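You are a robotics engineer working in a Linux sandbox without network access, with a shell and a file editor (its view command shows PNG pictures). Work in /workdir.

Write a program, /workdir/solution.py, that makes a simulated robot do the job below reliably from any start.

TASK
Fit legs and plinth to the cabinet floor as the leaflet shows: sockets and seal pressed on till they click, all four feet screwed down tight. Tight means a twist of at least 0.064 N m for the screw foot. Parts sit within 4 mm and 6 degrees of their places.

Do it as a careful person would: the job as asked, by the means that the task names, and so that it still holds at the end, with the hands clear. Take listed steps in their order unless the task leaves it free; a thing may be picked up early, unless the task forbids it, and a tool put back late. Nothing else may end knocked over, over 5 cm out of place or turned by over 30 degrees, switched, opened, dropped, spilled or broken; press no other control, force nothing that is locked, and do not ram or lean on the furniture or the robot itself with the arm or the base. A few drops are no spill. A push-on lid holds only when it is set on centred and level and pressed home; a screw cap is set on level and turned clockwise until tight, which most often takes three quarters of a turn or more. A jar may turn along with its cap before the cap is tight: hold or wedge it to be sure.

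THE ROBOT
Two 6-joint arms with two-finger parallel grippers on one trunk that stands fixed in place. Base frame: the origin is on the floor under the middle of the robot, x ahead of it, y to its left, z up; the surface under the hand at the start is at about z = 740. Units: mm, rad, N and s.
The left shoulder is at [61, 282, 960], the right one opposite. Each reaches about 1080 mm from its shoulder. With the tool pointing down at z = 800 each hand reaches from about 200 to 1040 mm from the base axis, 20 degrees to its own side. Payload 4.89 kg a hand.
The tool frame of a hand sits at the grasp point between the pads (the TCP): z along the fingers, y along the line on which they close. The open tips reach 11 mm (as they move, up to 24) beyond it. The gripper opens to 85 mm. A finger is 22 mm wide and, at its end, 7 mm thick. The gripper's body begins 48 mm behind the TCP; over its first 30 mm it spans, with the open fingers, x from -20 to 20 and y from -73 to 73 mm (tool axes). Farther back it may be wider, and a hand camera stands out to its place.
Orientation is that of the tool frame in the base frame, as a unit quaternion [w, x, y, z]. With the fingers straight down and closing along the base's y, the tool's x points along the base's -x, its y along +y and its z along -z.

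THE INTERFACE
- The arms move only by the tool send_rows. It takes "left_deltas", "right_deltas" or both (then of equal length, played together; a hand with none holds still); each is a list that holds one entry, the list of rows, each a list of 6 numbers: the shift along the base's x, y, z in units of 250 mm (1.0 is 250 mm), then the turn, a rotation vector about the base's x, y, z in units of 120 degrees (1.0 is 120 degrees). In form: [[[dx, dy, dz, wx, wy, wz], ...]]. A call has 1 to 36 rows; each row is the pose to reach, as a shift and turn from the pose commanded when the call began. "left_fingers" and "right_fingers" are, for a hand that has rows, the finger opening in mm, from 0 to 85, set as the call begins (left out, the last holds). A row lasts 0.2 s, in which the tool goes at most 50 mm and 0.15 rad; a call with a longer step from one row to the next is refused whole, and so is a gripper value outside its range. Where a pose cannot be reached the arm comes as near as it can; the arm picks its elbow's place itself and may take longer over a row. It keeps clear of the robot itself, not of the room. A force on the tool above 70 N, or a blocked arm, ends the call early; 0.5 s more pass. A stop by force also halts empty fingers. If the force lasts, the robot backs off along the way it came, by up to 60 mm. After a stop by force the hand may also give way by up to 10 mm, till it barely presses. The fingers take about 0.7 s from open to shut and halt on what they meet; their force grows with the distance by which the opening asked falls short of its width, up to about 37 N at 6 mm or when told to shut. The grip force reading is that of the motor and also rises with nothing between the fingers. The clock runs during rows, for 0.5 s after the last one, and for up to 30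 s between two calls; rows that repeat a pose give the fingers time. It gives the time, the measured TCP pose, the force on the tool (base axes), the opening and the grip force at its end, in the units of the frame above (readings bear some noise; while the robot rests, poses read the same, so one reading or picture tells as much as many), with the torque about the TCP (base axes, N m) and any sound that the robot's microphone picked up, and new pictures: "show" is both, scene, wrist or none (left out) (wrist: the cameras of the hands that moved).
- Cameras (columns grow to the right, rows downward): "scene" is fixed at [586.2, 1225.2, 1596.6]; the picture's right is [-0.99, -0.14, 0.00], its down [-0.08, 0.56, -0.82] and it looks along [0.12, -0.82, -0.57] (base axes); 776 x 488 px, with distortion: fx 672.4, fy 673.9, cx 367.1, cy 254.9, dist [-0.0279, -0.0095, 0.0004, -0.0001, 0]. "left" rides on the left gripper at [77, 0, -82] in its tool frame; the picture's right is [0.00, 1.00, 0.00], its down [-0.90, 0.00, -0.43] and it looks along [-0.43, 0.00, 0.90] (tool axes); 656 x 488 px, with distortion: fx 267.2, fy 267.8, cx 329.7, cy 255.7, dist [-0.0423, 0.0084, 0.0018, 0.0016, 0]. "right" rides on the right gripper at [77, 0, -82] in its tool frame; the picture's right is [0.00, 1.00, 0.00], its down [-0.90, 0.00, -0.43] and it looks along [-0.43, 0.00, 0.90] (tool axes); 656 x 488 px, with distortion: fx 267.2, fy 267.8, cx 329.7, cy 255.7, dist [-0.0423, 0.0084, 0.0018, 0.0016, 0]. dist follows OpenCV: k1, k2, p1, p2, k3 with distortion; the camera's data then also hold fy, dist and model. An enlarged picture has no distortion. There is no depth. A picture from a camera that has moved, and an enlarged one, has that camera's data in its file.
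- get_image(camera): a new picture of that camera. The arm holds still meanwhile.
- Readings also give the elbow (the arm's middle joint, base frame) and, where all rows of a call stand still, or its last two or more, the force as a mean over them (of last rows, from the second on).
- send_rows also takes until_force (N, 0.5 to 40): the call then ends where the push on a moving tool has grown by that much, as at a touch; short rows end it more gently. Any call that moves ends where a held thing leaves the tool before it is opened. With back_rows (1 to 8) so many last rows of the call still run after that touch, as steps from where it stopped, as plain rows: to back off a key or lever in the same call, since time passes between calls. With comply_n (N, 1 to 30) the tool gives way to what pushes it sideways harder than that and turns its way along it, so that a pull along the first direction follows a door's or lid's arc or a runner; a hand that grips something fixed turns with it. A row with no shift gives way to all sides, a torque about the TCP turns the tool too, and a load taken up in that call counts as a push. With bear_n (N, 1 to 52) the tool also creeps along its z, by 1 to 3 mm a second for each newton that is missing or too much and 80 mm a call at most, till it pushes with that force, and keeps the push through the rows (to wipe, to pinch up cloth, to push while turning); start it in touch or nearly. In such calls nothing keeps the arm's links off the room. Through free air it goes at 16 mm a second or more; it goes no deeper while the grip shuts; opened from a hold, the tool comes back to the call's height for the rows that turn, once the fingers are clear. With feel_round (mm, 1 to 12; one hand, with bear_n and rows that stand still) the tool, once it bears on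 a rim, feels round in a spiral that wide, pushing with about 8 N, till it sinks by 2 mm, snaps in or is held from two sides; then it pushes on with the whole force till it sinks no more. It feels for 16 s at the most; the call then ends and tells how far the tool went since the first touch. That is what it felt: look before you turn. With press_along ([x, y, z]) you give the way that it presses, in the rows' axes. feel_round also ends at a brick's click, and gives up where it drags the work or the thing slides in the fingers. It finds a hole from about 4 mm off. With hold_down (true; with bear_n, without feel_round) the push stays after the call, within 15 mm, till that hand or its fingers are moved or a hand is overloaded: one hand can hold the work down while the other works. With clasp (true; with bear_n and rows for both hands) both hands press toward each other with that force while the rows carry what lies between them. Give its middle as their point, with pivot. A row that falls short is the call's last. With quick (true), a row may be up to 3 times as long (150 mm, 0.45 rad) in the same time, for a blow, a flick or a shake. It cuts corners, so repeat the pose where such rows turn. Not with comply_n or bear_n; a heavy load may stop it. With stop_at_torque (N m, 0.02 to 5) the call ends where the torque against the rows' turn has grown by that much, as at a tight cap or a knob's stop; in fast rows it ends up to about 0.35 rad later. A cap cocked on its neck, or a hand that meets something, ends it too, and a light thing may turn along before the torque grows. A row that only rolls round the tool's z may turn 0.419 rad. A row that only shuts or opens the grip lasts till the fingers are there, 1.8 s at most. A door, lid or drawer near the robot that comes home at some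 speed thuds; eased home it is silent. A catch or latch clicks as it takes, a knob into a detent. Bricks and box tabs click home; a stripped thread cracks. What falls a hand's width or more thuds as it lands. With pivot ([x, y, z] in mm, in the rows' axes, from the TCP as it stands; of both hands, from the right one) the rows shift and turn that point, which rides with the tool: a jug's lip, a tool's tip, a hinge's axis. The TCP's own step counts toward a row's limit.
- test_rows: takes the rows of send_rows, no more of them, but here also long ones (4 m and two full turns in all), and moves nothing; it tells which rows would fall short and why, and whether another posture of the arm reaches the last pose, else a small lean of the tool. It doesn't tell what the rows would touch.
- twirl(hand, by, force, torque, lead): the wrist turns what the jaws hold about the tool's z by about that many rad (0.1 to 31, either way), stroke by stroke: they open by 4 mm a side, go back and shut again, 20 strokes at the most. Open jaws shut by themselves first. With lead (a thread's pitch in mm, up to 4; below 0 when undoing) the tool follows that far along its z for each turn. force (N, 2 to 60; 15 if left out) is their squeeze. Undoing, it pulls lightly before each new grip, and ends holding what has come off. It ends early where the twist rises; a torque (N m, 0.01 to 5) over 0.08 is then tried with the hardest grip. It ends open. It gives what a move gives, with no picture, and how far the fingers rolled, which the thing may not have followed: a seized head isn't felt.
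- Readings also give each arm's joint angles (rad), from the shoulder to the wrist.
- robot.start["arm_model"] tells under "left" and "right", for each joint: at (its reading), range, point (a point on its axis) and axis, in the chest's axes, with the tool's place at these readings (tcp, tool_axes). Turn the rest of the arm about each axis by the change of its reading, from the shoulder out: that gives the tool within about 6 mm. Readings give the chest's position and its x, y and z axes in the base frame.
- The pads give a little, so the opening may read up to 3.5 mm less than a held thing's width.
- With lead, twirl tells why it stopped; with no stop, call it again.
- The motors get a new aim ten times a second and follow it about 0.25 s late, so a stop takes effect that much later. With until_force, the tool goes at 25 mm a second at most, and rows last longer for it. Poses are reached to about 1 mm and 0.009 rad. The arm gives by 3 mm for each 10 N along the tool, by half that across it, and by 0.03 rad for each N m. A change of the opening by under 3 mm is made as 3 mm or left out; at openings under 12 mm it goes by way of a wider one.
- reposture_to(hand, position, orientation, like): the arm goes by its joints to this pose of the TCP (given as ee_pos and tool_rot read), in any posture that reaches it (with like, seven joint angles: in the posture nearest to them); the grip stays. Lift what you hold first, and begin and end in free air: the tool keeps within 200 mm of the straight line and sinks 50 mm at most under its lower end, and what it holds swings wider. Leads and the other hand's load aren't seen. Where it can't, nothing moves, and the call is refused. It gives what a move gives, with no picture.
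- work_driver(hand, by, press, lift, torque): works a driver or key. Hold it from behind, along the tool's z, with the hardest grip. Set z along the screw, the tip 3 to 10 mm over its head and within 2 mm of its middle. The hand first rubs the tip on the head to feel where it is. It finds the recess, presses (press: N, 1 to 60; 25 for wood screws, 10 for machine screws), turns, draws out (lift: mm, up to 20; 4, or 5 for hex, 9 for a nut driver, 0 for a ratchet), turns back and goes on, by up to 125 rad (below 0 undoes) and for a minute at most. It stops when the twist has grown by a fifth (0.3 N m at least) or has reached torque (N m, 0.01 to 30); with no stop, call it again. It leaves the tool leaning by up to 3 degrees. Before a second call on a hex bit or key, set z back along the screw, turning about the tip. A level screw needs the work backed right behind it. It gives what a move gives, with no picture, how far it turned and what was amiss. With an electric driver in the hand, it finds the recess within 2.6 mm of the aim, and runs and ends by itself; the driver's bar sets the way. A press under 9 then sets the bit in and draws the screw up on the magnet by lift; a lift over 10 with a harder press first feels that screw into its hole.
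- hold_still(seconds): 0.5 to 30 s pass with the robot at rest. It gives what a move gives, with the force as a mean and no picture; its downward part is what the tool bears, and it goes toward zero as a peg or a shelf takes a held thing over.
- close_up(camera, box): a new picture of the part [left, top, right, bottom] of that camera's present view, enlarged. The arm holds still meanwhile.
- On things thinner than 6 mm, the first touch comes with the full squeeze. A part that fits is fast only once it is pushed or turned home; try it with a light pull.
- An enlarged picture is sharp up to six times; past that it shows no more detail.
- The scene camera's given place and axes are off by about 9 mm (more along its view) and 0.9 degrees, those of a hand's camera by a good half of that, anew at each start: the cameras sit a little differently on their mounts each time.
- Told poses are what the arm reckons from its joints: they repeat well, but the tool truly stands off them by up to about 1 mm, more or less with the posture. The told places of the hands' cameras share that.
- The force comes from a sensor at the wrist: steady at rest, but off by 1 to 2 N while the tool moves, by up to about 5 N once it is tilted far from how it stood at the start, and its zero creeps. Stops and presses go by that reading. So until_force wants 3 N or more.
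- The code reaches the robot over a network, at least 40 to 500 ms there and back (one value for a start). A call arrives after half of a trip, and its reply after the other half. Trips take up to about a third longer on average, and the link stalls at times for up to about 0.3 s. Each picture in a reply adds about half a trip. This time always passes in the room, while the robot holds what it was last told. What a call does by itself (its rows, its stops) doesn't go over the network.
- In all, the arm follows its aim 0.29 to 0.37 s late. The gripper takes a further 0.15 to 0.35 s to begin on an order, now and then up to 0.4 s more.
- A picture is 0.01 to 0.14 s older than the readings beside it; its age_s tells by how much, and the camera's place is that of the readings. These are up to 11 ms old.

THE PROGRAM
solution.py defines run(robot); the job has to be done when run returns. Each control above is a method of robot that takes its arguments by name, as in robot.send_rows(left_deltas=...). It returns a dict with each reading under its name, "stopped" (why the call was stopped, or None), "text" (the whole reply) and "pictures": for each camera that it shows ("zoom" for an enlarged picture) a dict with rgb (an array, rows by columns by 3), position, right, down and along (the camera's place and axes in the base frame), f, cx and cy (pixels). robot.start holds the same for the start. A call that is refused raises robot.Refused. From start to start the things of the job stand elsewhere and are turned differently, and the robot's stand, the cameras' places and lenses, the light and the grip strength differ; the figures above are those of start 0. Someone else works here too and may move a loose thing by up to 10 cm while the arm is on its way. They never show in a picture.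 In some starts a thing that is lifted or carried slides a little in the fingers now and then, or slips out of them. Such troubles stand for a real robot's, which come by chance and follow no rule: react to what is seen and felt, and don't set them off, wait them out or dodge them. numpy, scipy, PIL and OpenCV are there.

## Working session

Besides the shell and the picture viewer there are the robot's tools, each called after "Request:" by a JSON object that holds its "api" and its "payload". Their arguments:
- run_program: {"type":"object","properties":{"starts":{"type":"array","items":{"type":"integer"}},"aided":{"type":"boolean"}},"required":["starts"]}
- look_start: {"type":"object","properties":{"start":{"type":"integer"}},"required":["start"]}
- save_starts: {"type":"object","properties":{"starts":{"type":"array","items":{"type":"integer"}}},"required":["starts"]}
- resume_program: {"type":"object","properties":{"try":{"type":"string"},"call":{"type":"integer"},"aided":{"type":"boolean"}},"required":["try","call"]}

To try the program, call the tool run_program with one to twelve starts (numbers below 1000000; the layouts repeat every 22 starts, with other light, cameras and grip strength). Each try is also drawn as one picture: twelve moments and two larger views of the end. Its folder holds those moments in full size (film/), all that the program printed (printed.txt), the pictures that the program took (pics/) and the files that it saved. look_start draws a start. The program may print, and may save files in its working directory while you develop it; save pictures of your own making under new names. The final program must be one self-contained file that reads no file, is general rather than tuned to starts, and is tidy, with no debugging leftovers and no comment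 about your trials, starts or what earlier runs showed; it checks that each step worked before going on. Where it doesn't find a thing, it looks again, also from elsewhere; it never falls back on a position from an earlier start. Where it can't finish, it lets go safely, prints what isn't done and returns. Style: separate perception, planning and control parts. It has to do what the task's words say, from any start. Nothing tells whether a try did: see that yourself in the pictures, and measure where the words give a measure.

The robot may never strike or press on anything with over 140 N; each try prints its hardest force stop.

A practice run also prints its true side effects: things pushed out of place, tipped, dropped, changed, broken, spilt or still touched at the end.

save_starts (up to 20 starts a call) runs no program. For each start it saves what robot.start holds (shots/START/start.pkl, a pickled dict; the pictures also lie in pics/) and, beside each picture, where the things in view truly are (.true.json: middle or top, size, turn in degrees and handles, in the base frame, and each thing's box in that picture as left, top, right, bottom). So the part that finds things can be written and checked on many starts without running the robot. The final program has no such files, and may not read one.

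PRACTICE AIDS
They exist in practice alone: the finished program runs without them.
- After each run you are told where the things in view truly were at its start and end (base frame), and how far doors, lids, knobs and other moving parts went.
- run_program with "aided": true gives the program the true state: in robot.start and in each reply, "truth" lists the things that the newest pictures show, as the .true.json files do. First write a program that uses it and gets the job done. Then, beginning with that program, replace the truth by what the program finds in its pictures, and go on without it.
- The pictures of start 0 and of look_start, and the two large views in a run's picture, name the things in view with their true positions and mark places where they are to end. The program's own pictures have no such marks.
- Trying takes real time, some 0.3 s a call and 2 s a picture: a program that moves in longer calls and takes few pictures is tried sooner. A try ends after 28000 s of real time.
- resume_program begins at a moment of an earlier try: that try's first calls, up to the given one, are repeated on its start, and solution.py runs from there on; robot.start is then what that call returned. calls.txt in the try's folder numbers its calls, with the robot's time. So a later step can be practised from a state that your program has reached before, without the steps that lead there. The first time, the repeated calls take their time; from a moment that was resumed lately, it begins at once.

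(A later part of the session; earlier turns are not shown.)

```bash
cd /workdir && ls && wc -l src/* && cat src/a_geometry.py
```

```text
dev
pics
runs
shots
solution.py
src
src_v1
start0
   495 src/a_geometry.py
   588 src/b_perception.py
   411 src/c_planning.py
   150 src/d_control.py
   492 src/e_job.py
  2136 total
"""Fit the legs and the plinth to a cabinet floor, in the order of the leaflet.

The file has five parts: geometry (shapes of the kit and of the robot), perception (finding
things in pictures), planning (grasps, regrasps and paths), control (moving the arms) and the
job itself. Lengths are in mm, and a pose is a 4 x 4 matrix.
"""
import functools
import heapq
import itertools
from dataclasses import dataclass

import cv2
import numpy as np
from scipy import ndimage, optimize
from scipy.spatial.transform import Rotation

# ======================================================================================
# Geometry
# ======================================================================================

inv = np.linalg.inv
norm = np.linalg.norm
UP = np.array([0.0, 0.0, 1.0])


def shift(x=0.0, y=0.0, z=0.0):
    pose = np.eye(4)
    pose[:3, 3] = x, y, z
    return pose


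def spin(rotvec):
    pose = np.eye(4)
    pose[:3, :3] = Rotation.from_rotvec(rotvec).as_matrix()
    return pose


def turn(axis, degrees):
    return spin(np.radians(degrees) * np.eye(3)["xyz".index(axis)])


def apply(pose, points):
    """Points (M, 3) carried by one pose, or by each of a stack of poses."""
    return points @ np.swapaxes(pose[..., :3, :3], -1, -2) + pose[..., None, :3, 3]


def nudge(pose, twist, about):
    """The pose shifted by twist[:3] and turned by twist[3:] about a point."""
    return shift(*(about + twist[:3])) @ spin(twist[3:]) @ shift(*-about) @ pose


def turn_between(a, b):
    """Rotation vector, in base axes, that takes the axes of pose a to those of pose b."""
    return Rotation.from_matrix(b[:3, :3] @ a[:3, :3].T).as_rotvec()


def blend(a, b, share):
    pose = spin(share * turn_between(a, b)) @ a
    pose[:3, 3] = a[:3, 3] + share * (b[:3, 3] - a[:3, 3])
    return pose


def heading(pose):
    return np.degrees(np.arctan2(pose[1, 0], pose[0, 0]))


def lean(pose):
    return np.degrees(np.arccos(np.clip(pose[..., 2, 2], -1, 1)))


def grid(*axes):
    return np.stack(np.meshgrid(*axes, indexing="ij"), -1).reshape(-1, len(axes))


def spaced(low, high, step):
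    return np.linspace(low, high, int(np.ceil(abs(high - low) / step)) + 1)


def circle(radius, step):
    angles = spaced(0, 2 * np.pi, min(step / radius, 0.8))[:-1]
    return np.c_[np.cos(angles), np.sin(angles), np.zeros(len(angles))]


class Solids:
    """A set of boxes and round rods, each with a frame of its own."""

    def __init__(self, frames=(), halves=(), rounds=()):
        self.frames = np.reshape(frames, (-1, 4, 4)).astype(float)
        self.halves = np.reshape(halves, (-1, 3)).astype(float)
        self.rounds = np.array(rounds, bool)

    def __add__(self, other):
        return Solids(np.concatenate([self.frames, other.frames]),
                      np.concatenate([self.halves, other.halves]),
                      np.concatenate([self.rounds, other.rounds]))

    def __iter__(self):
        return zip(self.frames, self.halves, self.rounds)

    def moved(self, pose):
        return Solids(pose @ self.frames, self.halves, self.rounds)

    def grown(self, by):
        return Solids(self.frames, np.maximum(self.halves + by, 0.01), self.rounds)

    def local(self, points):
        return (points - self.frames[:, None, :3, 3]) @ self.frames[:, :3, :3]

    def distances(self, points):
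        """Signed distance of each point (columns) from each solid (rows)."""
        p = np.abs(self.local(points))
        p[self.rounds, :, 0] = np.hypot(p[self.rounds, :, 0], p[self.rounds, :, 1])
        p[self.rounds, :, 1] = -1e6
        p -= self.halves[:, None]
        return norm(np.maximum(p, 0), axis=2) + np.minimum(p.max(2), 0)

    def distance(self, points):
        return self.distances(points).min(0, initial=1e3)

    def only(self, keep):
        return Solids(self.frames[keep], self.halves[keep], self.rounds[keep])

    def near(self, point, reach):
        return self.only(self.distances(point[None])[:, 0] < reach)

    def hide(self, points, eye):
        """Which of the points these solids hide from the eye."""
        start = self.local(points)
        way = self.local(eye[None]) - start
        way[np.abs(way) < 1e-9] = 1e-9
        a, b = (-self.halves[:, None] - start) / way, (self.halves[:, None] - start) / way
        enter, leave = np.minimum(a, b), np.maximum(a, b)
        s, w = start[self.rounds, :, :2], way[self.rounds, :, :2]
        square = (w * w).sum(2)
        middle = -(s * w).sum(2) / square
        chord = middle ** 2 - ((s * s).sum(2) - self.halves[self.rounds, :1] ** 2) / square
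        chord = np.sign(chord) * np.sqrt(np.abs(chord))
        enter[self.rounds, :, :2] = (middle - chord)[..., None]
        leave[self.rounds, :, :2] = (middle + chord)[..., None]
        return (np.maximum(enter.max(2), 0) < np.minimum(leave.min(2), 1)).any(0)

    def corners(self):
        """For each solid, points whose convex hull it is."""
        for frame, half, is_round in self:
            if is_round:
                ring = circle(1, 0.4)
                unit = np.r_[ring + UP, ring - UP]
            else:
                unit = grid((-1, 1), (-1, 1), (-1, 1))
            yield apply(frame, unit * half)

    def skin(self, step):
        """Points spread over the outer surface."""
        found = []
        for frame, half, is_round in self:
            if is_round:
                ring = circle(half[0], step) * half[0]
                points = np.concatenate([ring + UP * z for z in spaced(-half[2], half[2], step)]
                                        + [np.array([UP, -UP]) * half[2]])
            else:
                points = grid(*(spaced(-h, h, step) for h in half))
                points = points[(np.abs(points) > half - 1e-6).any(1)]
            found.append(apply(frame, points))
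        points = np.concatenate(found)
        return points[self.distance(points) > -0.5]


def box(x0, x1, y0, y1, z0, z1):
    low, high = np.array([x0, y0, z0]), np.array([x1, y1, z1])
    return Solids(shift(*(low + high) / 2), np.abs(high - low) / 2, [False])


def rod(radius, z0, z1, x=0.0, y=0.0):
    return Solids(shift(x, y, (z0 + z1) / 2), [radius, radius, (z1 - z0) / 2], [True])


def rod_between(a, b, radius):
    way = (b - a) / norm(b - a)
    frame = shift(*a)
    frame[:3, :3] = Rotation.align_vectors(way, UP)[0].as_matrix()
    return rod(radius, 0, norm(b - a)).moved(frame)


def joined(solids):
    return sum(solids, Solids())


def line_edge(a, b, step=3.0):
    """Edge samples are rows of a point and the direction of the edge there."""
    a, b = np.array(a, float), np.array(b, float)
    count = max(2, int(norm(b - a) / step))
    points = a + np.outer((np.arange(count) + 1) / (count + 1), b - a)
    return np.c_[points, np.tile((b - a) / norm(b - a), (count, 1))]


def round_edge(radius, z, x=0.0, y=0.0, step=3.0):
    ring = circle(radius, step)
    return np.c_[ring * radius + (x, y, z), np.cross(UP, ring)]


def square_edge(x0, x1, y0, y1, z, step=3.0):
    ends = [(x0, y0, z), (x1, y0, z), (x1, y1, z), (x0, y1, z)]
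    return np.concatenate([line_edge(ends[i - 1], ends[i], step) for i in range(4)])


def box_edges(x0, x1, y0, y1, z0, z1, step=3.0):
    posts = [line_edge((x, y, z0), (x, y, z1), step) for x in (x0, x1) for y in (y0, y1)]
    return np.concatenate(posts + [square_edge(x0, x1, y0, y1, z, step) for z in (z0, z1)])


class Shape:
    """What a kind of thing looks like and what room it takes, in its own frame."""

    def __init__(self, name, tone, solids, edges, barrels=(), folds=1, bore=None, lookalikes=()):
        self.name, self.tone, self.solids = name, tone, solids
        self.edges = np.concatenate(edges)
        self.barrels = barrels        # (x, y, radius, z0, z1) of round walls seen in outline
        self.folds = folds            # turns about z that look the same; 0 if it is round
        self.bore = bore or Solids()  # room inside the solids that is in fact empty
        corners = np.concatenate(list(solids.corners()))
        self.middle = (corners.min(0) + corners.max(0)) / 2
        self.radius = norm(corners - self.middle, axis=1).max()
        self.skin = solids.skin(max(7.0, self.radius / 12))
        self.round = folds not in (1, 2)
        self.lookalikes = [shift(*self.middle) @ twist @ shift(*-self.middle)
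                           for twist in lookalikes]

    def centre(self, pose):
        return apply(pose, self.middle[None])[..., 0, :]

    def differs(self, a, b):
        """How far two poses lie apart, in mm and degrees; the roll of a round thing is ignored."""
        if self.round:
            angle = lean(inv(a) @ b)
        else:
            angle = min(np.degrees(norm(turn_between(a @ twin, b))) for twin in self.twins())
        return norm(self.centre(a) - self.centre(b)), angle

    def twins(self):
        """The turns of the frame that leave the thing as it is."""
        count = self.folds or 12
        return np.array([turn("z", 360 * i / count) for i in range(count)])

    def outline(self, eye):
        """All edge samples for an eye at this place, hidden ones included."""
        found = [self.edges]
        for x, y, radius, z0, z1 in self.barrels:
            away = np.hypot(eye[0] - x, eye[1] - y)
            if away > 1.2 * radius:
                toward, spread = np.arctan2(eye[1] - y, eye[0] - x), np.arccos(radius / away)
                for angle in (toward - spread, toward + spread):
                    at = x + radius * np.cos(angle), y + radius * np.sin(angle)
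                    found.append(line_edge((*at, z0), (*at, z1), 2.0))
        return np.concatenate(found)


# The origin of a part is on its axis at its lower face, and z points up as the part is fitted.
SOCKET = Shape(
    "leg socket", "grey",
    box(-33, 33, -25, 25, 0, 5) + rod(22, 5, 29) + rod(21, 29, 30)
    + rod(4.7, -10, 0, x=-20) + rod(4.7, -10, 0, x=20),
    [box_edges(-32.7, 32.7, -24.7, 24.7, 0.3, 4.7), round_edge(21, 30),
     square_edge(-11.35, 11.35, -11.35, 11.35, 30, 1.5)],
    barrels=[(0, 0, 22, 5, 29)], folds=2,
    lookalikes=[turn("z", roll) for roll in range(30, 180, 30)])
TUBE = Shape(
    "leg tube", "grey", box(-11, 11, -11, 11, 0, 24) + rod(16, 24, 98) + rod(14, 98, 100),
    [box_edges(-10.8, 10.8, -10.8, 10.8, 0.2, 24, 1.5), round_edge(16, 24), round_edge(14, 100)],
    barrels=[(0, 0, 16, 24, 78), (0, 0, 15.7, 78, 98)], folds=4,
    lookalikes=[turn("y", end) @ turn("z", roll) for end in (0, 180) for roll in range(0, 90, 18)]
    + [shift(z=-20), shift(z=20)])
CLIP = Shape(
    "plinth clip", "red",
    rod(21, 0, 14) + box(20, 47, -6.5, 6.5, 0, 8) + rod(4, 8, 19, x=40) + rod(1.5, 19, 24, x=40),
    [round_edge(radius, z) for radius in (16.5, 21) for z in (0, 14)]
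    + [round_edge(1.5, 24, x=40), box_edges(20, 46.8, -6.3, 6.3, 0.2, 7.8, 2.0)],
    barrels=[(0, 0, 21, 0, 14), (40, 0, 4, 8, 19)], bore=rod(16.5, -20, 34),
    lookalikes=[shift(z=-10) @ turn("x", 180)])
FOOT = Shape(
    "screw foot", "grey", rod(20, 0, 24) + rod(26.8, 24, 34),
    [round_edge(20, 0), round_edge(26.8, 24), round_edge(26.8, 34)],
    barrels=[(0, 0, 20, 0, 24), (0, 0, 26.8, 24, 34)], folds=0, lookalikes=[turn("x", 180)])
BOARD = Shape(
    "plinth board", "blue",
    box(-150, 150, -8, 8, 0, 115)
    + joined(box(x - 13.5, x + 13.5, 8, 36, 40, 45) + box(x - 13.5, x + 13.5, 8, 11, 45, 64)
             for x in (-100, 100)),
    [box_edges(-149.8, 149.8, -7.8, 7.8, 0.2, 114.8, 6.0)]
    + [edge for x in (-100, 100)
       for edge in (box_edges(x - 13.5, x + 13.5, 11, 36, 40, 45, 2.0),
                    square_edge(x - 6.75, x + 6.75, 21.25, 30.75, 45, 1.5),
                    box_edges(x - 13.5, x + 13.5, 8, 11, 45, 64))],
    lookalikes=[shift(y=-28) @ turn("z", 180), turn("y", 180), shift(y=-28) @ turn("x", 180)])
SEAL = Shape(
    "plinth seal", "white",
    box(-150, 150, -11.5, 11.5, 11, 14)
    + joined(box(-150, 150, 8.5 * side, 11.5 * side, 0, 11) for side in (-1, 1)),
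    [square_edge(-149.8, 149.8, -11.3, 11.3, 13.8, 4.0)]
    + [line_edge((-150, y, 0), (150, y, 0), 4.0) for y in (-11.3, -8.6, 8.6, 11.3)]
    + [line_edge((x, y, 0), (x, y, 11), 2.0)
       for x in (-150, 150) for y in (-11.3, -8.6, 8.6, 11.3)],
    folds=2, lookalikes=[turn("x", roll) for roll in (90, 180, 270)])

# The floor's origin is the middle of its upper face, with x toward the yellow stripe.
LEGS = [(x, y) for x in (45, -85) for y in (-100, 100)]
HOLES = np.array([(x, y + side, 0.0) for x, y in LEGS for side in (-20, 20)])
STRIPE = (103.5, 118.5)
FLOOR = Shape(
    "cabinet floor", "white", box(-130, 130, -150, 150, -18, 0),
    [square_edge(-130, 130, -150, 150, 0, 10.0)]
    + [line_edge((x, -150, 0), (x, 150, 0), 12.0) for x in STRIPE]
    + [round_edge(5, 0, x, y) for x, y, _ in HOLES])
LEAFLET = Shape(
    "leaflet", "white", box(0, 297, -210, 210, -130, 0).moved(turn("y", -60)),
    [np.c_[apply(turn("y", -60), e[:, :3]), apply(turn("y", -60), e[:, 3:])]
     for e in [square_edge(0, 297, -210, 210, 0, 10.0)]])

# What stands fixed around the floor, in the floor's frame.
BENCH_Z, TRAY_Z = -30.0, -18.0
BENCH = box(-205, 495, -600, 600, -90, BENCH_Z)
TRAY = box(-165, 165, -445, 445, BENCH_Z, TRAY_Z)
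FIXTURES = (
    joined(box(x - 4, x + 4, y - 28, y + 28, TRAY_Z, -6)
           for x in (-141, -109, -56, -24) for y in (300, 400))
    + joined(box(30, 150, *span, TRAY_Z, 5) for span in ((289, 303), (327, 383), (407, 421)))
    + joined(box(*span, 289, 421, TRAY_Z, 5) for span in ((30, 42), (66, 114), (138, 150)))
    + joined(box(x * 100, x * 141, y * 151, y * 161, TRAY_Z, -7)
             + box(x * 131, x * 141, y * 118, y * 161, TRAY_Z, -7)
             for x in (-1, 1) for y in (-1, 1))
    + joined(box(x - 10, x + 10, y - 5, y + 5, TRAY_Z, 12)
             for x in (-125, 125) for y in (-432, -404))
    + joined(box(x - 10, x + 10, -361, -349, TRAY_Z, 0) for x in (-100, 100)))

# Where each part belongs, in the floor's frame.
SEATS = {
    SOCKET: [shift(x, y, 0) @ turn("z", 90) for x, y in LEGS],
    TUBE: [shift(x, y, 8) for x, y in LEGS],
    CLIP: [shift(x, y, 30) for x, y in LEGS[:2]],
    FOOT: [shift(x, y, 86) for x, y in LEGS],
    BOARD: [shift(111, 0, 0) @ turn("z", 90)],
    SEAL: [shift(111, 0, 104) @ turn("z", 90)],
}


@dataclass
class Joint:
    """How a kind of part goes onto what carries it, its host."""
    entry: float    # height over its seat at which it meets the host
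    zone: Solids    # where it does so; the host's edges in there are the marks to aim by
    push: float     # N
    wiggle: float   # degrees by which it is turned to and fro if it catches
    slant: float    # degrees of slant of the hand that begin to matter
    releases: list  # where it may be let go, relative to its seat, each with a cost
    snaps: bool = False


def rocked(degrees, y, z):
    return shift(0, y, z) @ turn("x", degrees) @ shift(0, -y, -z)


JOINTS = {
    SOCKET: Joint(10, rod(30, -1, 1), 50, 4, 20, [(shift(), 0)], snaps=True),
    TUBE: Joint(22, rod(25, 21, 23), 10, 7, 35, [(shift(), 0)]),
    CLIP: Joint(78, rod(20, 77, 79), 8, 3, 30, [(shift(z=z), z / 7) for z in (0, 7, 14)]),
    FOOT: Joint(22, rod(20, 21, 23), 6, 7, 25, [(shift(z=9), 0)]),
    BOARD: Joint(14, rod(9, 37, 56, -100, 26) + rod(9, 37, 56, 100, 26), 8, 1.2, 50,
                 [(shift(), 0), (rocked(-4, 26, 42), 3)]),
    SEAL: Joint(11, box(-150, 150, -9, 9, 10, 12), 50, 0.7, 40, [(shift(), 0)], snaps=True),
}

FINGERS_DOWN = turn("y", 180)
WIDE_OPEN = 85.0


def finger_reach(gap):
    """How far the finger tips reach beyond the TCP; the linkage swings them out as they shut."""
    return 24 - 57.15 * (0.995 - np.sqrt(1 - (gap / 114.3 - 0.1) ** 2))


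def slanted_link(y0, z0, y1, z1, half_width, half_thickness):
    length = np.hypot(y1 - y0, z1 - z0)
    link = box(-half_width, half_width, -half_thickness, half_thickness, -5, length + 5)
    return link.moved(shift(0, y0, z0) @ spin([np.arctan2(y0 - y1, z1 - z0), 0, 0]))


@functools.lru_cache(maxsize=None)
def finger_solids(gap):
    """Both fingers with their links, in the tool's frame."""
    tip, pad = finger_reach(gap), gap / 2
    elbow = np.interp(gap, (16, 50, 85), (58, 66, 64)), np.interp(gap, (16, 85), (-68, -86))
    finger = (box(-11, 11, pad, pad + 7, tip - 38, tip)
              + box(-11, 11, pad + 7, pad + 13, tip - 42, tip - 6)
              + box(-14, 14, pad + 2, pad + 33, tip - 57, tip - 40)
              + slanted_link(13, -77, pad + 8, tip - 45, 20, 6)
              + slanted_link(*elbow, pad + 27, tip - 52, 12, 7))
    return finger + finger.moved(turn("z", 180))


PALM = box(-20, 20, -42, 42, -103, -62) + box(-20, 20, -20, 20, -62, -46)
HAND_BODY = (rod(39, -195, -103) + box(-56, -30, -16, 16, -120, -82)
             + box(-14, 14, -14, 14, -28, 0).moved(shift(77, 0, -82) @ turn("y", -25.5))
             + box(38, 75, -8, 8, -127, -100))


@functools.lru_cache(maxsize=None)
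def hand_solids(gap):
    return finger_solids(gap) + PALM + HAND_BODY


@functools.lru_cache(maxsize=None)
def hand_skin(gap):
    """Points on the hand, close together at the finger tips."""
    fingers = finger_solids(gap)
    fine = fingers.skin(7.5)
    coarse = (fingers + PALM + HAND_BODY).skin(20.0)
    return np.r_[fine[fine[:, 2] > finger_reach(gap) - 24], coarse]


class Kinematics:
    """Closed-form kinematics of one arm, with the elbow up and the wrist as at the start."""

    FREE = [0, 1, 3, 4, 5, 6]

    def __init__(self, start, side):
        model = start["arm_model"][side]
        points = np.array(model["point"])[self.FREE]
        axes = np.array(model["axis"])[self.FREE]
        self.sign = 1.0 if side == "left" else -1.0
        self.base = points[0] + start["chest position"]
        self.limits = np.array(model["range"])[self.FREE]
        across = axes[1] / norm(axes[1])
        steps = np.diff(points, axis=0)
        self.upper, self.fore = norm(np.cross(steps[1:3], across), axis=1)
        self.offset = (points[4] - points[0]) @ across
        self.link = abs(steps[4] @ axes[4])
        self.tool = abs((np.array(model["tcp"]) - points[4]) @ axes[5])

    def solve(self, poses):
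        """Joint angles for a stack of poses, and the room (mm) that is left to the arm's reach.

        The room is negative where a pose is out of reach or beyond a joint's range.
        """
        wrist = poses[..., :3, 3] - self.tool * poses[..., :3, 2] - self.base
        radius = np.maximum(np.hypot(wrist[..., 0], wrist[..., 1]), abs(self.offset) + 1)
        head = np.arctan2(wrist[..., 1], wrist[..., 0]) - np.arcsin(self.offset / radius)
        cos, sin = np.cos(head)[..., None], np.sin(head)[..., None]
        ahead = cos * poses[..., 0, :3] + sin * poses[..., 1, :3]
        aside = cos * poses[..., 1, :3] - sin * poses[..., 0, :3]
        axes = np.stack([ahead, aside, poses[..., 2, :3]], -2)
        x, z = axes[..., 0], axes[..., 2]
        bend = np.arccos(np.clip(-self.sign * z[..., 1], -1, 1))
        pitch = np.arctan2(-z[..., 0], -z[..., 2])
        back = np.stack([-np.cos(pitch), 0 * pitch, np.sin(pitch)], -1)
        roll = np.arctan2((x * np.cross(z, back)).sum(-1), (x * back).sum(-1))
        out = np.sqrt(radius ** 2 - self.offset ** 2) + self.link * back[..., 0]
        high = wrist[..., 2] + self.link * back[..., 2]
        span = np.hypot(out, high)
        elbow = np.arccos(np.clip((span ** 2 - self.upper ** 2 - self.fore ** 2)
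                                  / (2 * self.upper * self.fore), -1, 1))
        shoulder = np.arctan2(out, high) - np.arctan2(self.fore * np.sin(elbow),
                                                      self.upper + self.fore * np.cos(elbow))
        joints = np.stack([-self.sign * head, shoulder, elbow, shoulder + elbow - pitch, bend,
                           -self.sign * roll], -1)
        spare = np.minimum(joints - self.limits[:, 0], self.limits[:, 1] - joints)
        allowed = ((np.delete(spare, 2, -1).min(-1) > 0.1) & (np.sin(bend) > 0.3)
                   & (joints[..., 3] > 0.45) & (elbow < 2.5))
        return joints, np.where(allowed, self.upper + self.fore - 0.3 - span, -1e3)

    def chain(self, joints):
        """The tool's pose, and the corners of the arm from the shoulder to the wrist."""
        q = joints
        frame = shift(*self.base) @ spin([0, 0, -self.sign * q[0]])
        frame = frame @ spin([0, q[1], 0])
        corners = [(frame @ (0, self.offset, 0, 1))[:3]]
        frame = frame @ shift(z=self.upper)
        corners += [(frame @ (0, self.offset, 0, 1))[:3], frame[:3, 3]]
        frame = frame @ spin([0, q[2], 0]) @ shift(z=self.fore)
        corners.append(frame[:3, 3])
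        frame = frame @ shift(y=self.offset) @ spin([0, -q[3], 0])
        corners.append(frame[:3, 3])
        frame = frame @ shift(x=self.link) @ spin([self.sign * (q[4] - np.pi / 2), 0, 0])
        corners.append(frame[:3, 3])
        tool = frame @ FINGERS_DOWN @ spin([0, 0, -self.sign * q[5]]) @ shift(z=self.tool)
        corners.append((tool @ (0, 0, -195, 1))[:3])
        return tool, np.array(corners)

    def balls(self, joints):
        """Centres and radii of balls that hold the arm, the hand apart."""
        _, corners = self.chain(joints)
        centres, radii = [], []
        for a, b, count, radius in zip(corners, corners[1:], (6, 3, 8, 3, 3, 2),
                                       (70, 70, 58, 56, 56, 56)):
            centres.append(np.linspace(a, b, count))
            radii += [radius] * count
        return np.concatenate(centres), np.array(radii, float)
```

```bash
cd /workdir && cat src/e_job.py
```

```text
# ======================================================================================
# The job
# ======================================================================================

# Views of the floor that calibrate a camera: bearing (toward the other arm), slant, distance.
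CALIBRATION_VIEWS = [(-30, 25, 330), (0, 45, 400), (0, 10, 300), (50, 30, 340), (100, 30, 340)]
# Views of an arm's own side of the kit: a point in the floor's frame, then as above.
SURVEY_VIEWS = [((30, 320), 90, 35, 400), ((30, 320), 45, 35, 400), ((30, 320), 0, 40, 420),
                ((-60, 320), 0, 5, 340), ((150, 200), 0, 28, 340), ((150, 420), 0, 22, 340),
                ((30, 320), -60, 35, 400)]
# Views around the place where a thing was lost.
SEARCH_VIEWS = [(-70, 35, 360), (-25, 40, 380), (0, 8, 330), (30, 40, 380), (80, 35, 360)]
# Views of a clip's pin, past the foot above it.
PIN_VIEWS = [(70, 35, 240), (-70, 35, 240), (50, 45, 280), (-50, 45, 280)]

FOOT_PITCH = 3.0    # mm for each turn
FOOT_TORQUE = 0.13  # N m; twice what counts as tight, as the wrist's sensor is not exact


class Surveyor:
    """Moves the cameras about, and keeps the scene true to what they show."""

    def __init__(self, robot):
        self.robot = robot
        self.arms = [Arm(robot, side) for side in ("left", "right")]
        self.scene = None
        self.doubts = []  # places near which things have got lost
        self.rounds = itertools.cycle((0, 17, -17))

    def other(self, arm):
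        return self.arms[1 - self.arms.index(arm)]

    def obstacles(self, arm, but=None):
        return self.scene.obstacles(but) + self.other(arm).solids()

    def fly(self, arm, goal):
        """Take an empty hand to a pose, if it can be done high over all that may have moved."""
        path = arm.way_to(goal, self.obstacles(arm) + self.scene.headroom())
        if path:
            arm.follow(path)
        else:
            arm.travel(goal, self.obstacles(arm))

    def park(self, arm):
        place = shift(420, 580 * arm.kinematics.sign, 1020) @ FINGERS_DOWN
        if norm(arm.pose[:3, 3] - place[:3, 3]) > 20:
            self.fly(arm, place)

    def take_turn(self, arm):
        self.park(self.other(arm))

    def look_at(self, arm, target, bearing, slant, distance):
        """Pictures of a point from the given side, or from as near to that as the arm gets."""
        way = target - arm.kinematics.base
        wanted = np.array([-arm.kinematics.sign * bearing, slant, distance])
        easy = np.array([np.degrees(np.arctan2(way[1], way[0])), 55, 450])
        for share in (0, 0.15, 0.3, 0.5, 0.75):
            tool = vantage(arm.mount, target, *(wanted + share * (easy - wanted)))
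            path = arm.way_to(tool, self.obstacles(arm) + self.scene.headroom(), 18)
            if path:
                arm.follow(path)
                arm.open(WIDE_OPEN)
                return [arm.look()]
        return []

    def locate_floor(self):
        """The floor's rough pose, from the first pictures or from more with the hands turned."""
        pictures = self.robot.start["pictures"]
        views = [arm.view(pictures[arm.side]) for arm in self.arms] + [View(pictures["scene"])]
        for bearing in (30, 60, 0, None):
            floor = find_floor(views, 740 - BENCH_Z)
            if floor is not None:
                return floor
            for arm in self.arms if bearing is not None else ():
                aside = turn("z", -arm.kinematics.sign * bearing) @ turn("y", -15) @ FINGERS_DOWN
                arm.travel(shift(*arm.pose[:3, 3] + 20 * UP) @ aside, self.other(arm).solids())
                views.append(arm.look())
        raise Trouble("the cabinet floor is not in sight")

    def calibrate(self, arm):
        """Find how the arm's camera sits, and the floor with it; returns the pictures taken."""
        floor, views = self.scene.floor, []
        for spin_by in (0, 20, -20):
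            for bearing, slant, distance in CALIBRATION_VIEWS:
                views += self.look_at(arm, floor.centre, bearing + spin_by, slant, distance)
            result = calibrate(views, floor.pose)
            if result:
                arm.correction, floor.pose = result
                log("calibrated", arm.side, len(views), arm.correction[:3, 3].round(2), floor.pose[:3, 3].round(2))  # DEV
                for view in views:
                    view.correct(arm.correction)
                return views
        raise Trouble("the holes of the cabinet floor cannot be made out")

    def survey(self):
        """Look over the whole kit with both hands, each time from somewhat other sides."""
        views, spin_by = [], next(self.rounds)
        first = self.scene is None
        if first:
            self.scene = Scene(self.locate_floor())
        for arm in self.arms[::-1]:
            self.take_turn(arm)
            if first:
                views += self.calibrate(arm)
            for (x, y), bearing, *sight in SURVEY_VIEWS:
                target = apply(self.scene.floor.pose, np.array([[x, y * arm.kinematics.sign, 0]]))
                views += self.look_at(arm, target[0], bearing + spin_by, *sight)
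        self.scene.discover(views)

    def search(self, place):
        """Look all round a place where a thing has got lost."""
        arm = min(self.arms, key=lambda arm: norm(place - arm.kinematics.base))
        self.take_turn(arm)
        place = np.r_[place[:2], self.scene.floor.pose[2, 3]]
        self.scene.discover([view for sight in SEARCH_VIEWS
                             for view in self.look_at(arm, place, *sight)])

    def lose(self, thing):
        if thing in self.scene.things:
            self.scene.forget(thing)
            self.doubts.append(thing.centre)

    def find_lost(self, shape):
        """Look for what has got lost, and make sure that a loose part of this shape is known."""
        doubted = bool(self.doubts)
        while self.doubts:
            place = self.doubts.pop()
            if self.scene.missing():
                log("  search", place.round(), [s.name for s in self.scene.missing()])  # DEV
                self.search(place)
        if doubted and self.scene.missing() or not self.scene.loose(shape):
            log("  survey", [s.name for s in self.scene.missing()])  # DEV
            self.survey()
        if not self.scene.loose(shape):
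            raise Trouble(f"no {shape.name} is to be found")

    def watch(self, arm):
        """Make sure that the loose things in sight are still where they were."""
        gone = self.scene.gone([arm.look()])
        for thing in gone:
            self.lose(thing)
        if gone:
            raise Trouble(f"a {gone[0].shape.name} has moved")

    def inspect(self, arm, thing, slack):
        """Measure a thing anew from close by."""
        views = [arm.zoom(thing.skin)]
        fit = self.scene.refit(thing, views, slack)
        log(f"  inspect q {fit.quality:.2f}/{fit.samples}", diff(thing.shape, thing.pose, fit.pose))  # DEV
        snap("look", views[0], thing.shape, fit.pose)  # DEV
        if fit.quality < 0.33:
            self.lose(thing)
            raise Trouble(f"the {thing.shape.name} is not where it was thought to be")
        thing.pose = fit.pose

    def check_grasp(self, transfer):
        """See how a thing truly sits in the hand, as it may have slid or swung in the fingers."""
        arm, thing = transfer.arm, transfer.thing
        thing.pose = arm.pose @ inv(transfer.grasp)
        views = [arm.zoom(thing.skin)]
        fit = self.scene.refit(thing, views, (1.0, 0.03))
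        if fit.quality < 0.62:
            pads = (arm.pose @ (0, 0, finger_reach(transfer.width) - 10, 1))[:3]
            slid = [nudge(thing.pose, np.r_[-drop * UP, swing * arm.pose[:3, 1]], pads)
                    for drop in (0, 8) for swing in np.radians(range(-28, 29, 7))]
            fit = self.scene.refit(thing, [arm.look()], (3, 0.1), slid)
            log(f"  slid? q {fit.quality:.2f}/{fit.samples}", diff(thing.shape, thing.pose, fit.pose, arm.pose))  # DEV
            views = [arm.zoom(apply(fit.pose, thing.shape.skin))]
            fit = self.scene.refit(thing, views, (1.0, 0.03), [fit.pose])
        log(f"  in hand q {fit.quality:.2f}/{fit.samples}", diff(thing.shape, thing.pose, fit.pose, arm.pose))  # DEV
        snap("hand", views[0], thing.shape, fit.pose)  # DEV
        if fit.quality > 0.33:
            thing.pose, transfer.grasp = fit.pose, inv(fit.pose) @ arm.pose
            arm.load = Load(transfer.width, thing.shape, transfer.grasp)

    def measure_host(self, arm, host, marks):
        """Where the marks of a host truly are, if they can be made out."""
        views = [arm.zoom(host.skin if host.shape in (CLIP, BOARD) else marks)]
        slack = np.r_[2, 2, 0.7, np.array([0.5, 0.5, 2]) / host.shape.radius]
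        fit = self.scene.refit(host, views, slack)
        log(f"  host q {fit.quality:.2f}/{fit.samples}", diff(host.shape, host.pose, fit.pose))  # DEV
        snap("host", views[0], host.shape, fit.pose)  # DEV
        if fit.quality > 0.35 and fit.samples > 10:
            return apply(fit.pose @ inv(host.pose), marks)
        return None

    def locate_pins(self, transfer):
        """Where the board belongs; as it would hide the clips, they are measured beforehand."""
        arm, end = transfer.arm, transfer.end
        self.take_turn(arm)
        hosts, moved = self.scene.marks(BOARD, end.seat), []
        for clip, marks in hosts:
            sights = (self.measure_host(arm, clip, marks) for sight in PIN_VIEWS
                      if self.look_at(arm, marks.mean(0), *sight))
            moved.append(next((points for points in sights if points is not None), marks))
        return follow_marks(end.pose, [marks for _, marks in hosts], moved)

    def locate_seat(self, transfer):
        """Carry a part near its seat, and find where it is to be let go."""
        arm, thing, end = transfer.arm, transfer.thing, transfer.end
        host, marks = self.scene.marks(thing.shape, end.seat)[0]
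        obstacles, visited = self.obstacles(arm, thing), []
        for tool in itertools.islice(plan_lookouts(arm, transfer, marks, obstacles), 40):
            fresh = all(norm(tool[:3, 3] - place) > 35 for place in visited)
            path = fresh and len(visited) < 3 and arm.way_to(tool, obstacles)
            if path:
                arm.follow(path)
                visited.append(tool[:3, 3])
                self.check_grasp(transfer)
                if transfer.aim is not None:
                    return transfer.aim
                moved = self.measure_host(arm, host, marks)
                if moved is not None:
                    return follow_marks(end.pose, [marks], [moved])
        if not visited:
            raise Trouble(f"there is no free way to the seat of the {thing.shape.name}")
        return end.pose


class Fitter(Surveyor):
    """Fits the parts with both arms, one at a time."""

    def __init__(self, robot):
        super().__init__(robot)
        self.carried = None  # the transfer whose thing is in a hand

    def reach(self, arm, tool, opening):
        """Bring an empty hand over a pose, look that nothing has moved, and come down to it."""
        self.take_turn(arm)
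        over = above(arm.kinematics, tool, Load(max(opening, arm.gap)), self.scene.headroom())
        self.fly(arm, over)
        arm.open(opening)
        self.watch(arm)
        if norm(over[:3, 3] - tool[:3, 3]) > 1:
            arm.travel(tool, self.obstacles(arm), wary=True)

    def back_out(self, arm, opening, by=APPROACH):
        arm.open(opening)
        arm.grope(arm.pose @ shift(z=-by), 8)

    def pick(self, transfer):
        arm, thing = transfer.arm, transfer.thing
        self.reach(arm, thing.pose @ transfer.grasp @ shift(z=-APPROACH), transfer.openings[0])
        self.inspect(arm, thing, (0.7, 0.015))
        tool = thing.pose @ transfer.grasp
        arm.move(tool @ shift(z=-APPROACH))
        arm.grope(tool, 6)
        log("  at grasp", (arm.pose[:3, 3] - tool[:3, 3]).round(1))  # DEV
        if norm(arm.pose[:3, 3] - tool[:3, 3]) > 3 or not arm.grip(transfer.width):
            log("  gap", arm.gap)  # DEV
            self.lose(thing)
            self.back_out(arm, transfer.openings[0])
            raise Trouble(f"the hand did not get hold of the {thing.shape.name}")
        self.carried, transfer.grasp = transfer, inv(thing.pose) @ arm.pose
        arm.load = Load(transfer.width, thing.shape, transfer.grasp)
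        if not arm.grope(shift(z=transfer.lift) @ arm.pose, 20):
            raise Trouble(f"the {thing.shape.name} is caught")
        log("  lifted", arm.gap, arm.force)  # DEV

    def let_go(self, transfer, falls_to=None):
        """Open the hand, draw it back and see where the thing has come to rest."""
        arm, thing = transfer.arm, transfer.thing
        thing.pose = arm.pose @ inv(transfer.grasp) if falls_to is None else falls_to
        self.carried = None
        self.back_out(arm, transfer.openings[1])
        self.inspect(arm, thing, (2, 0.05))

    def set_down(self, transfer):
        arm, over = transfer.arm, shift(z=LIFT) @ transfer.end.pose
        arm.travel(over @ transfer.grasp, self.obstacles(arm, transfer.thing))
        self.check_grasp(transfer)
        arm.move(over @ transfer.grasp)
        if arm.grope(shift(z=6 - LIFT) @ arm.pose, 5):
            arm.grope(shift(z=-14) @ arm.pose, 3, 1.5)
        self.let_go(transfer)

    def push_in(self, transfer, goal):
        """Lower a held part to the goal, feeling for the way if it catches; how high it stays."""
        arm, thing = transfer.arm, transfer.thing
        joint, tool = JOINTS[thing.shape], goal @ transfer.grasp

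        def height():
            return arm.pose[2, 3] - tool[2, 3]

        def wiggle():
            angles = np.radians(joint.wiggle) * np.sin(np.linspace(0, 4 * np.pi, 25))
            arm.press(8, [nudge(arm.pose, np.r_[0, 0, 0, angle * UP], goal[:3, 3])
                          for angle in angles])

        def feel():
            arm.press(min(joint.push, 15), feel_round=3)

        def press():
            arm.press(joint.push)

        arm.move(shift(z=transfer.end.rise - 8) @ tool)
        zero = arm.weigh()
        arm.sounds.clear()
        arm.grope(shift(z=-2) @ tool, 4, 3.0)
        log(f"  touch h {height():.1f}", (arm.pose[:3, 3] - tool[:3, 3])[:2].round(1), (arm.force - zero).round(1))  # DEV
        for step in (press, feel, press, wiggle, press) if joint.snaps else (feel, wiggle, feel):
            thing.snapped = joint.snaps and arm.heard("snap", "click")
            if thing.snapped or not joint.snaps and height() < 4:
                break
            step()
            log(f"  {step.__name__} h {height():.1f}", (arm.pose[:3, 3] - tool[:3, 3])[:2].round(1), (arm.force - zero).round(1))  # DEV
            arm.unload(zero)
            log(f"  unloaded h {height():.1f}", (arm.pose[:3, 3] - tool[:3, 3])[:2].round(1), (arm.force - zero).round(1))  # DEV
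        thing.snapped = joint.snaps and arm.heard("snap", "click")
        return height()

    def insert(self, transfer):
        arm, thing, end = transfer.arm, transfer.thing, transfer.end
        joint = JOINTS[thing.shape]
        for _ in range(3):
            goal = self.locate_seat(transfer)
            stops = np.array([goal, shift(z=end.rise - 8) @ goal]) @ transfer.grasp
            if (arm.kinematics.solve(stops)[1].min() < -1
                    or Load(transfer.width).clearance(stops[0], self.obstacles(arm, thing)) < -2):
                raise Trouble(f"the {thing.shape.name} has slid too far in the fingers")
            arm.move(shift(z=end.rise) @ goal @ transfer.grasp)
            height = self.push_in(transfer, goal)
            if thing.snapped or height < (joint.entry - 3 if joint.snaps else 4):
                seat = self.scene.seat(thing.shape, end.seat)
                sunk = shift(z=seat[2, 3] - goal[2, 3]) @ goal if thing.shape is CLIP else None
                return self.let_go(transfer, sunk)
            arm.grope(shift(z=end.rise - height) @ arm.pose, 12)
        raise Trouble(f"the {thing.shape.name} does not go in")

    def come_from_above(self, thing, point, pad, opening):
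        """Bring a hand close over a point of a thing; returns the arm and its pose at the point."""
        plan = plan_from_above(self.arms, apply(thing.pose, point[None])[0], pad, opening,
                               self.scene.obstacles(thing))
        if not plan:
            raise Trouble(f"no hand reaches the top of the {thing.shape.name}")
        arm, tool = plan
        log("  from above", arm.side, f"{180 - lean(tool):.0f}")  # DEV
        place = apply(thing.pose, point[None])[0]
        self.reach(arm, raised(arm.kinematics, tool, tool[2, 3] + 45), opening)
        self.inspect(arm, thing, (1.5, 0.015))
        tool = shift(*apply(thing.pose, point[None])[0] - place) @ tool
        arm.move(shift(z=20) @ tool)
        return arm, tool

    def press_home(self, thing, seat):
        """Press a part that has not snapped in yet, with the finger tips on its top."""
        opening = 26 if thing.shape is SOCKET else 0
        top = thing.shape.skin[:, 2].max()
        for along in (0,) if thing.shape is SOCKET else (0, -100, 100, 0):
            arm, tool = self.come_from_above(
                thing, np.array([along, 0, top]),
                lambda slant: (9 * (slant > 2), 0, finger_reach(opening)), opening)
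            zero = arm.weigh()
            arm.sounds.clear()
            arm.grope(shift(z=-10) @ tool, 4, 3.0)
            log(f"  tips touch {arm.pose[2, 3] - tool[2, 3]:.1f}", (arm.force - zero).round(1))  # DEV
            arm.press(52, [arm.pose] * 16)
            log(f"  tips press {arm.pose[2, 3] - tool[2, 3]:.1f}", (arm.force - zero).round(1))  # DEV
            arm.unload(zero)
            thing.snapped = arm.heard("snap", "click")
            self.back_out(arm, opening)
            self.inspect(arm, thing, (2, 0.03))
            if thing.snapped:
                return
        if self.scene.rise_over_seat(thing, seat) > 1.5:
            raise Trouble(f"the {thing.shape.name} does not snap in")

    def screw(self, foot, seat):
        """Turn a foot down its thread until it is tight."""
        arm, tool = self.come_from_above(foot, 29 * UP, lambda _: (0, 0, finger_reach(54) - 14), 72)
        left = self.scene.rise_over_seat(foot, seat)
        arm.grope(tool, 6)
        tight, turns = False, 0.0
        arm.sounds.clear()
        for _ in range(8):
            arm.call("twirl", hand=arm.side, by=6.3, force=25, torque=FOOT_TORQUE, lead=FOOT_PITCH)
            rolled = abs(arm.reply.get("fingers rolled", 6.3))
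            tight = "twist" in (arm.reply["stopped"] or "") and rolled < 0.5
            turns += rolled / (2 * np.pi)
            log("  twirl", f"{rolled:.2f}", (arm.pose[:3, 3] - tool[:3, 3]).round(1), arm.force, arm.reply["clock"], [k for k in arm.reply if "left" not in k and "right" not in k] if turns < 1.1 else "")  # DEV
            sunk = shift(z=-min(FOOT_PITCH * turns, left))
            arm.move(sunk @ tool)
            if tight:
                break
        foot.pose = sunk @ foot.pose
        arm.open(72)
        arm.grope(shift(z=20) @ arm.pose, 8)
        arm.move(raised(arm.kinematics, arm.pose, arm.pose[2, 3] + 25))
        self.inspect(arm, foot, (2, 0.03))
        if not tight or self.scene.rise_over_seat(foot, seat) > 3:
            raise Trouble("the screw foot does not come tight")

    def on_seat(self, shape, seat):
        """The loose part that sits on a seat, if there is one; it may not be fast yet."""
        joint = JOINTS[shape]
        most = joint.entry + 3 if joint.snaps else 14 if shape is FOOT else 5
        return next((thing for thing in self.scene.loose(shape)
                     if self.scene.rise_over_seat(thing, seat) < most), None)

    def advance(self, shape, seat):
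        """Take the next step toward filling a seat; tell whether it is filled."""
        self.find_lost(shape)
        thing = self.on_seat(shape, seat)
        if thing:
            if shape is FOOT:
                self.screw(thing, seat)
            elif JOINTS[shape].snaps and not thing.snapped:
                self.press_home(thing, seat)
            log("  off seat", diff(shape, self.scene.seat(shape, seat), thing.pose))  # DEV
            thing.pose, thing.seat = self.scene.seat(shape, seat), seat
            return True
        transfer = plan_transfer(self.arms, self.scene, shape, seat)
        if not transfer:
            for thing in self.scene.loose(shape):
                self.lose(thing)
            raise Trouble(f"no way is found to bring a {shape.name} to its place")
        log(f"{shape.name} {seat} [{CLOCK[0]:.0f} s]: {transfer.arm.side} from", transfer.thing.centre.round(), f"tilt {180 - lean(transfer.grasp):.0f} cost {transfer.cost:.1f}", "rest" if transfer.end.seat is None else "")  # DEV
        if shape is BOARD and transfer.end.seat is not None:
            transfer.aim = self.locate_pins(transfer)
        self.pick(transfer)
        if transfer.end.seat is None:
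            self.set_down(transfer)
        else:
            self.insert(transfer)
        return False

    def empty_hands(self):
        """After a mishap: set down what is still held, or note where it has slipped out."""
        transfer = self.carried
        if not transfer:
            return
        arm, thing = transfer.arm, transfer.thing
        thing.pose = arm.pose @ inv(transfer.grasp)
        try:
            plan = arm.width and plan_rest(self.scene, transfer)
            if plan:
                transfer.end, transfer.openings = plan[0], (None, plan[1])
                self.set_down(transfer)
        except Trouble as trouble:
            print("While setting down:", trouble)
        if self.carried:
            self.carried = None
            try:
                if arm.width:
                    arm.grope(shift(z=-250) @ arm.pose, 3)
            except Trouble as trouble:
                print("While lowering:", trouble)
            thing.pose = arm.pose @ inv(transfer.grasp)
            self.lose(thing)
            self.back_out(arm, transfer.width + 10)

    def fill(self, shape, seat):
        for _ in range(14):
            try:
                if self.advance(shape, seat):
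                    return
            except Trouble as trouble:
                print(f"{shape.name} {seat + 1}: {trouble}")
                log("TROUBLE", trouble, CLOCK[0])  # DEV
                self.empty_hands()
        raise Trouble(f"a {shape.name} could not be fitted")

    def work(self):
        self.survey()
        for shape, seats in SEATS.items():
            for seat in range(len(seats)):
                self.fill(shape, seat)

    def withdraw(self):
        for arm in self.arms if self.scene else ():
            try:
                self.park(arm)
            except Trouble as trouble:
                print("While withdrawing:", trouble)

    def undone(self):
        fitted = [(thing.shape, thing.seat) for thing in self.scene.fitted()] if self.scene else []
        return [f"{shape.name} {seat + 1}" for shape, seats in SEATS.items()
                for seat in range(len(seats)) if (shape, seat) not in fitted]


def run(robot):
    fitter = Fitter(robot)
    try:
        fitter.work()
    except Trouble as trouble:
        print("Stopped:", trouble)
    fitter.withdraw()
    undone = fitter.undone()
    print("Not done: " + ", ".join(undone) if undone else "All parts are fitted.")
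```

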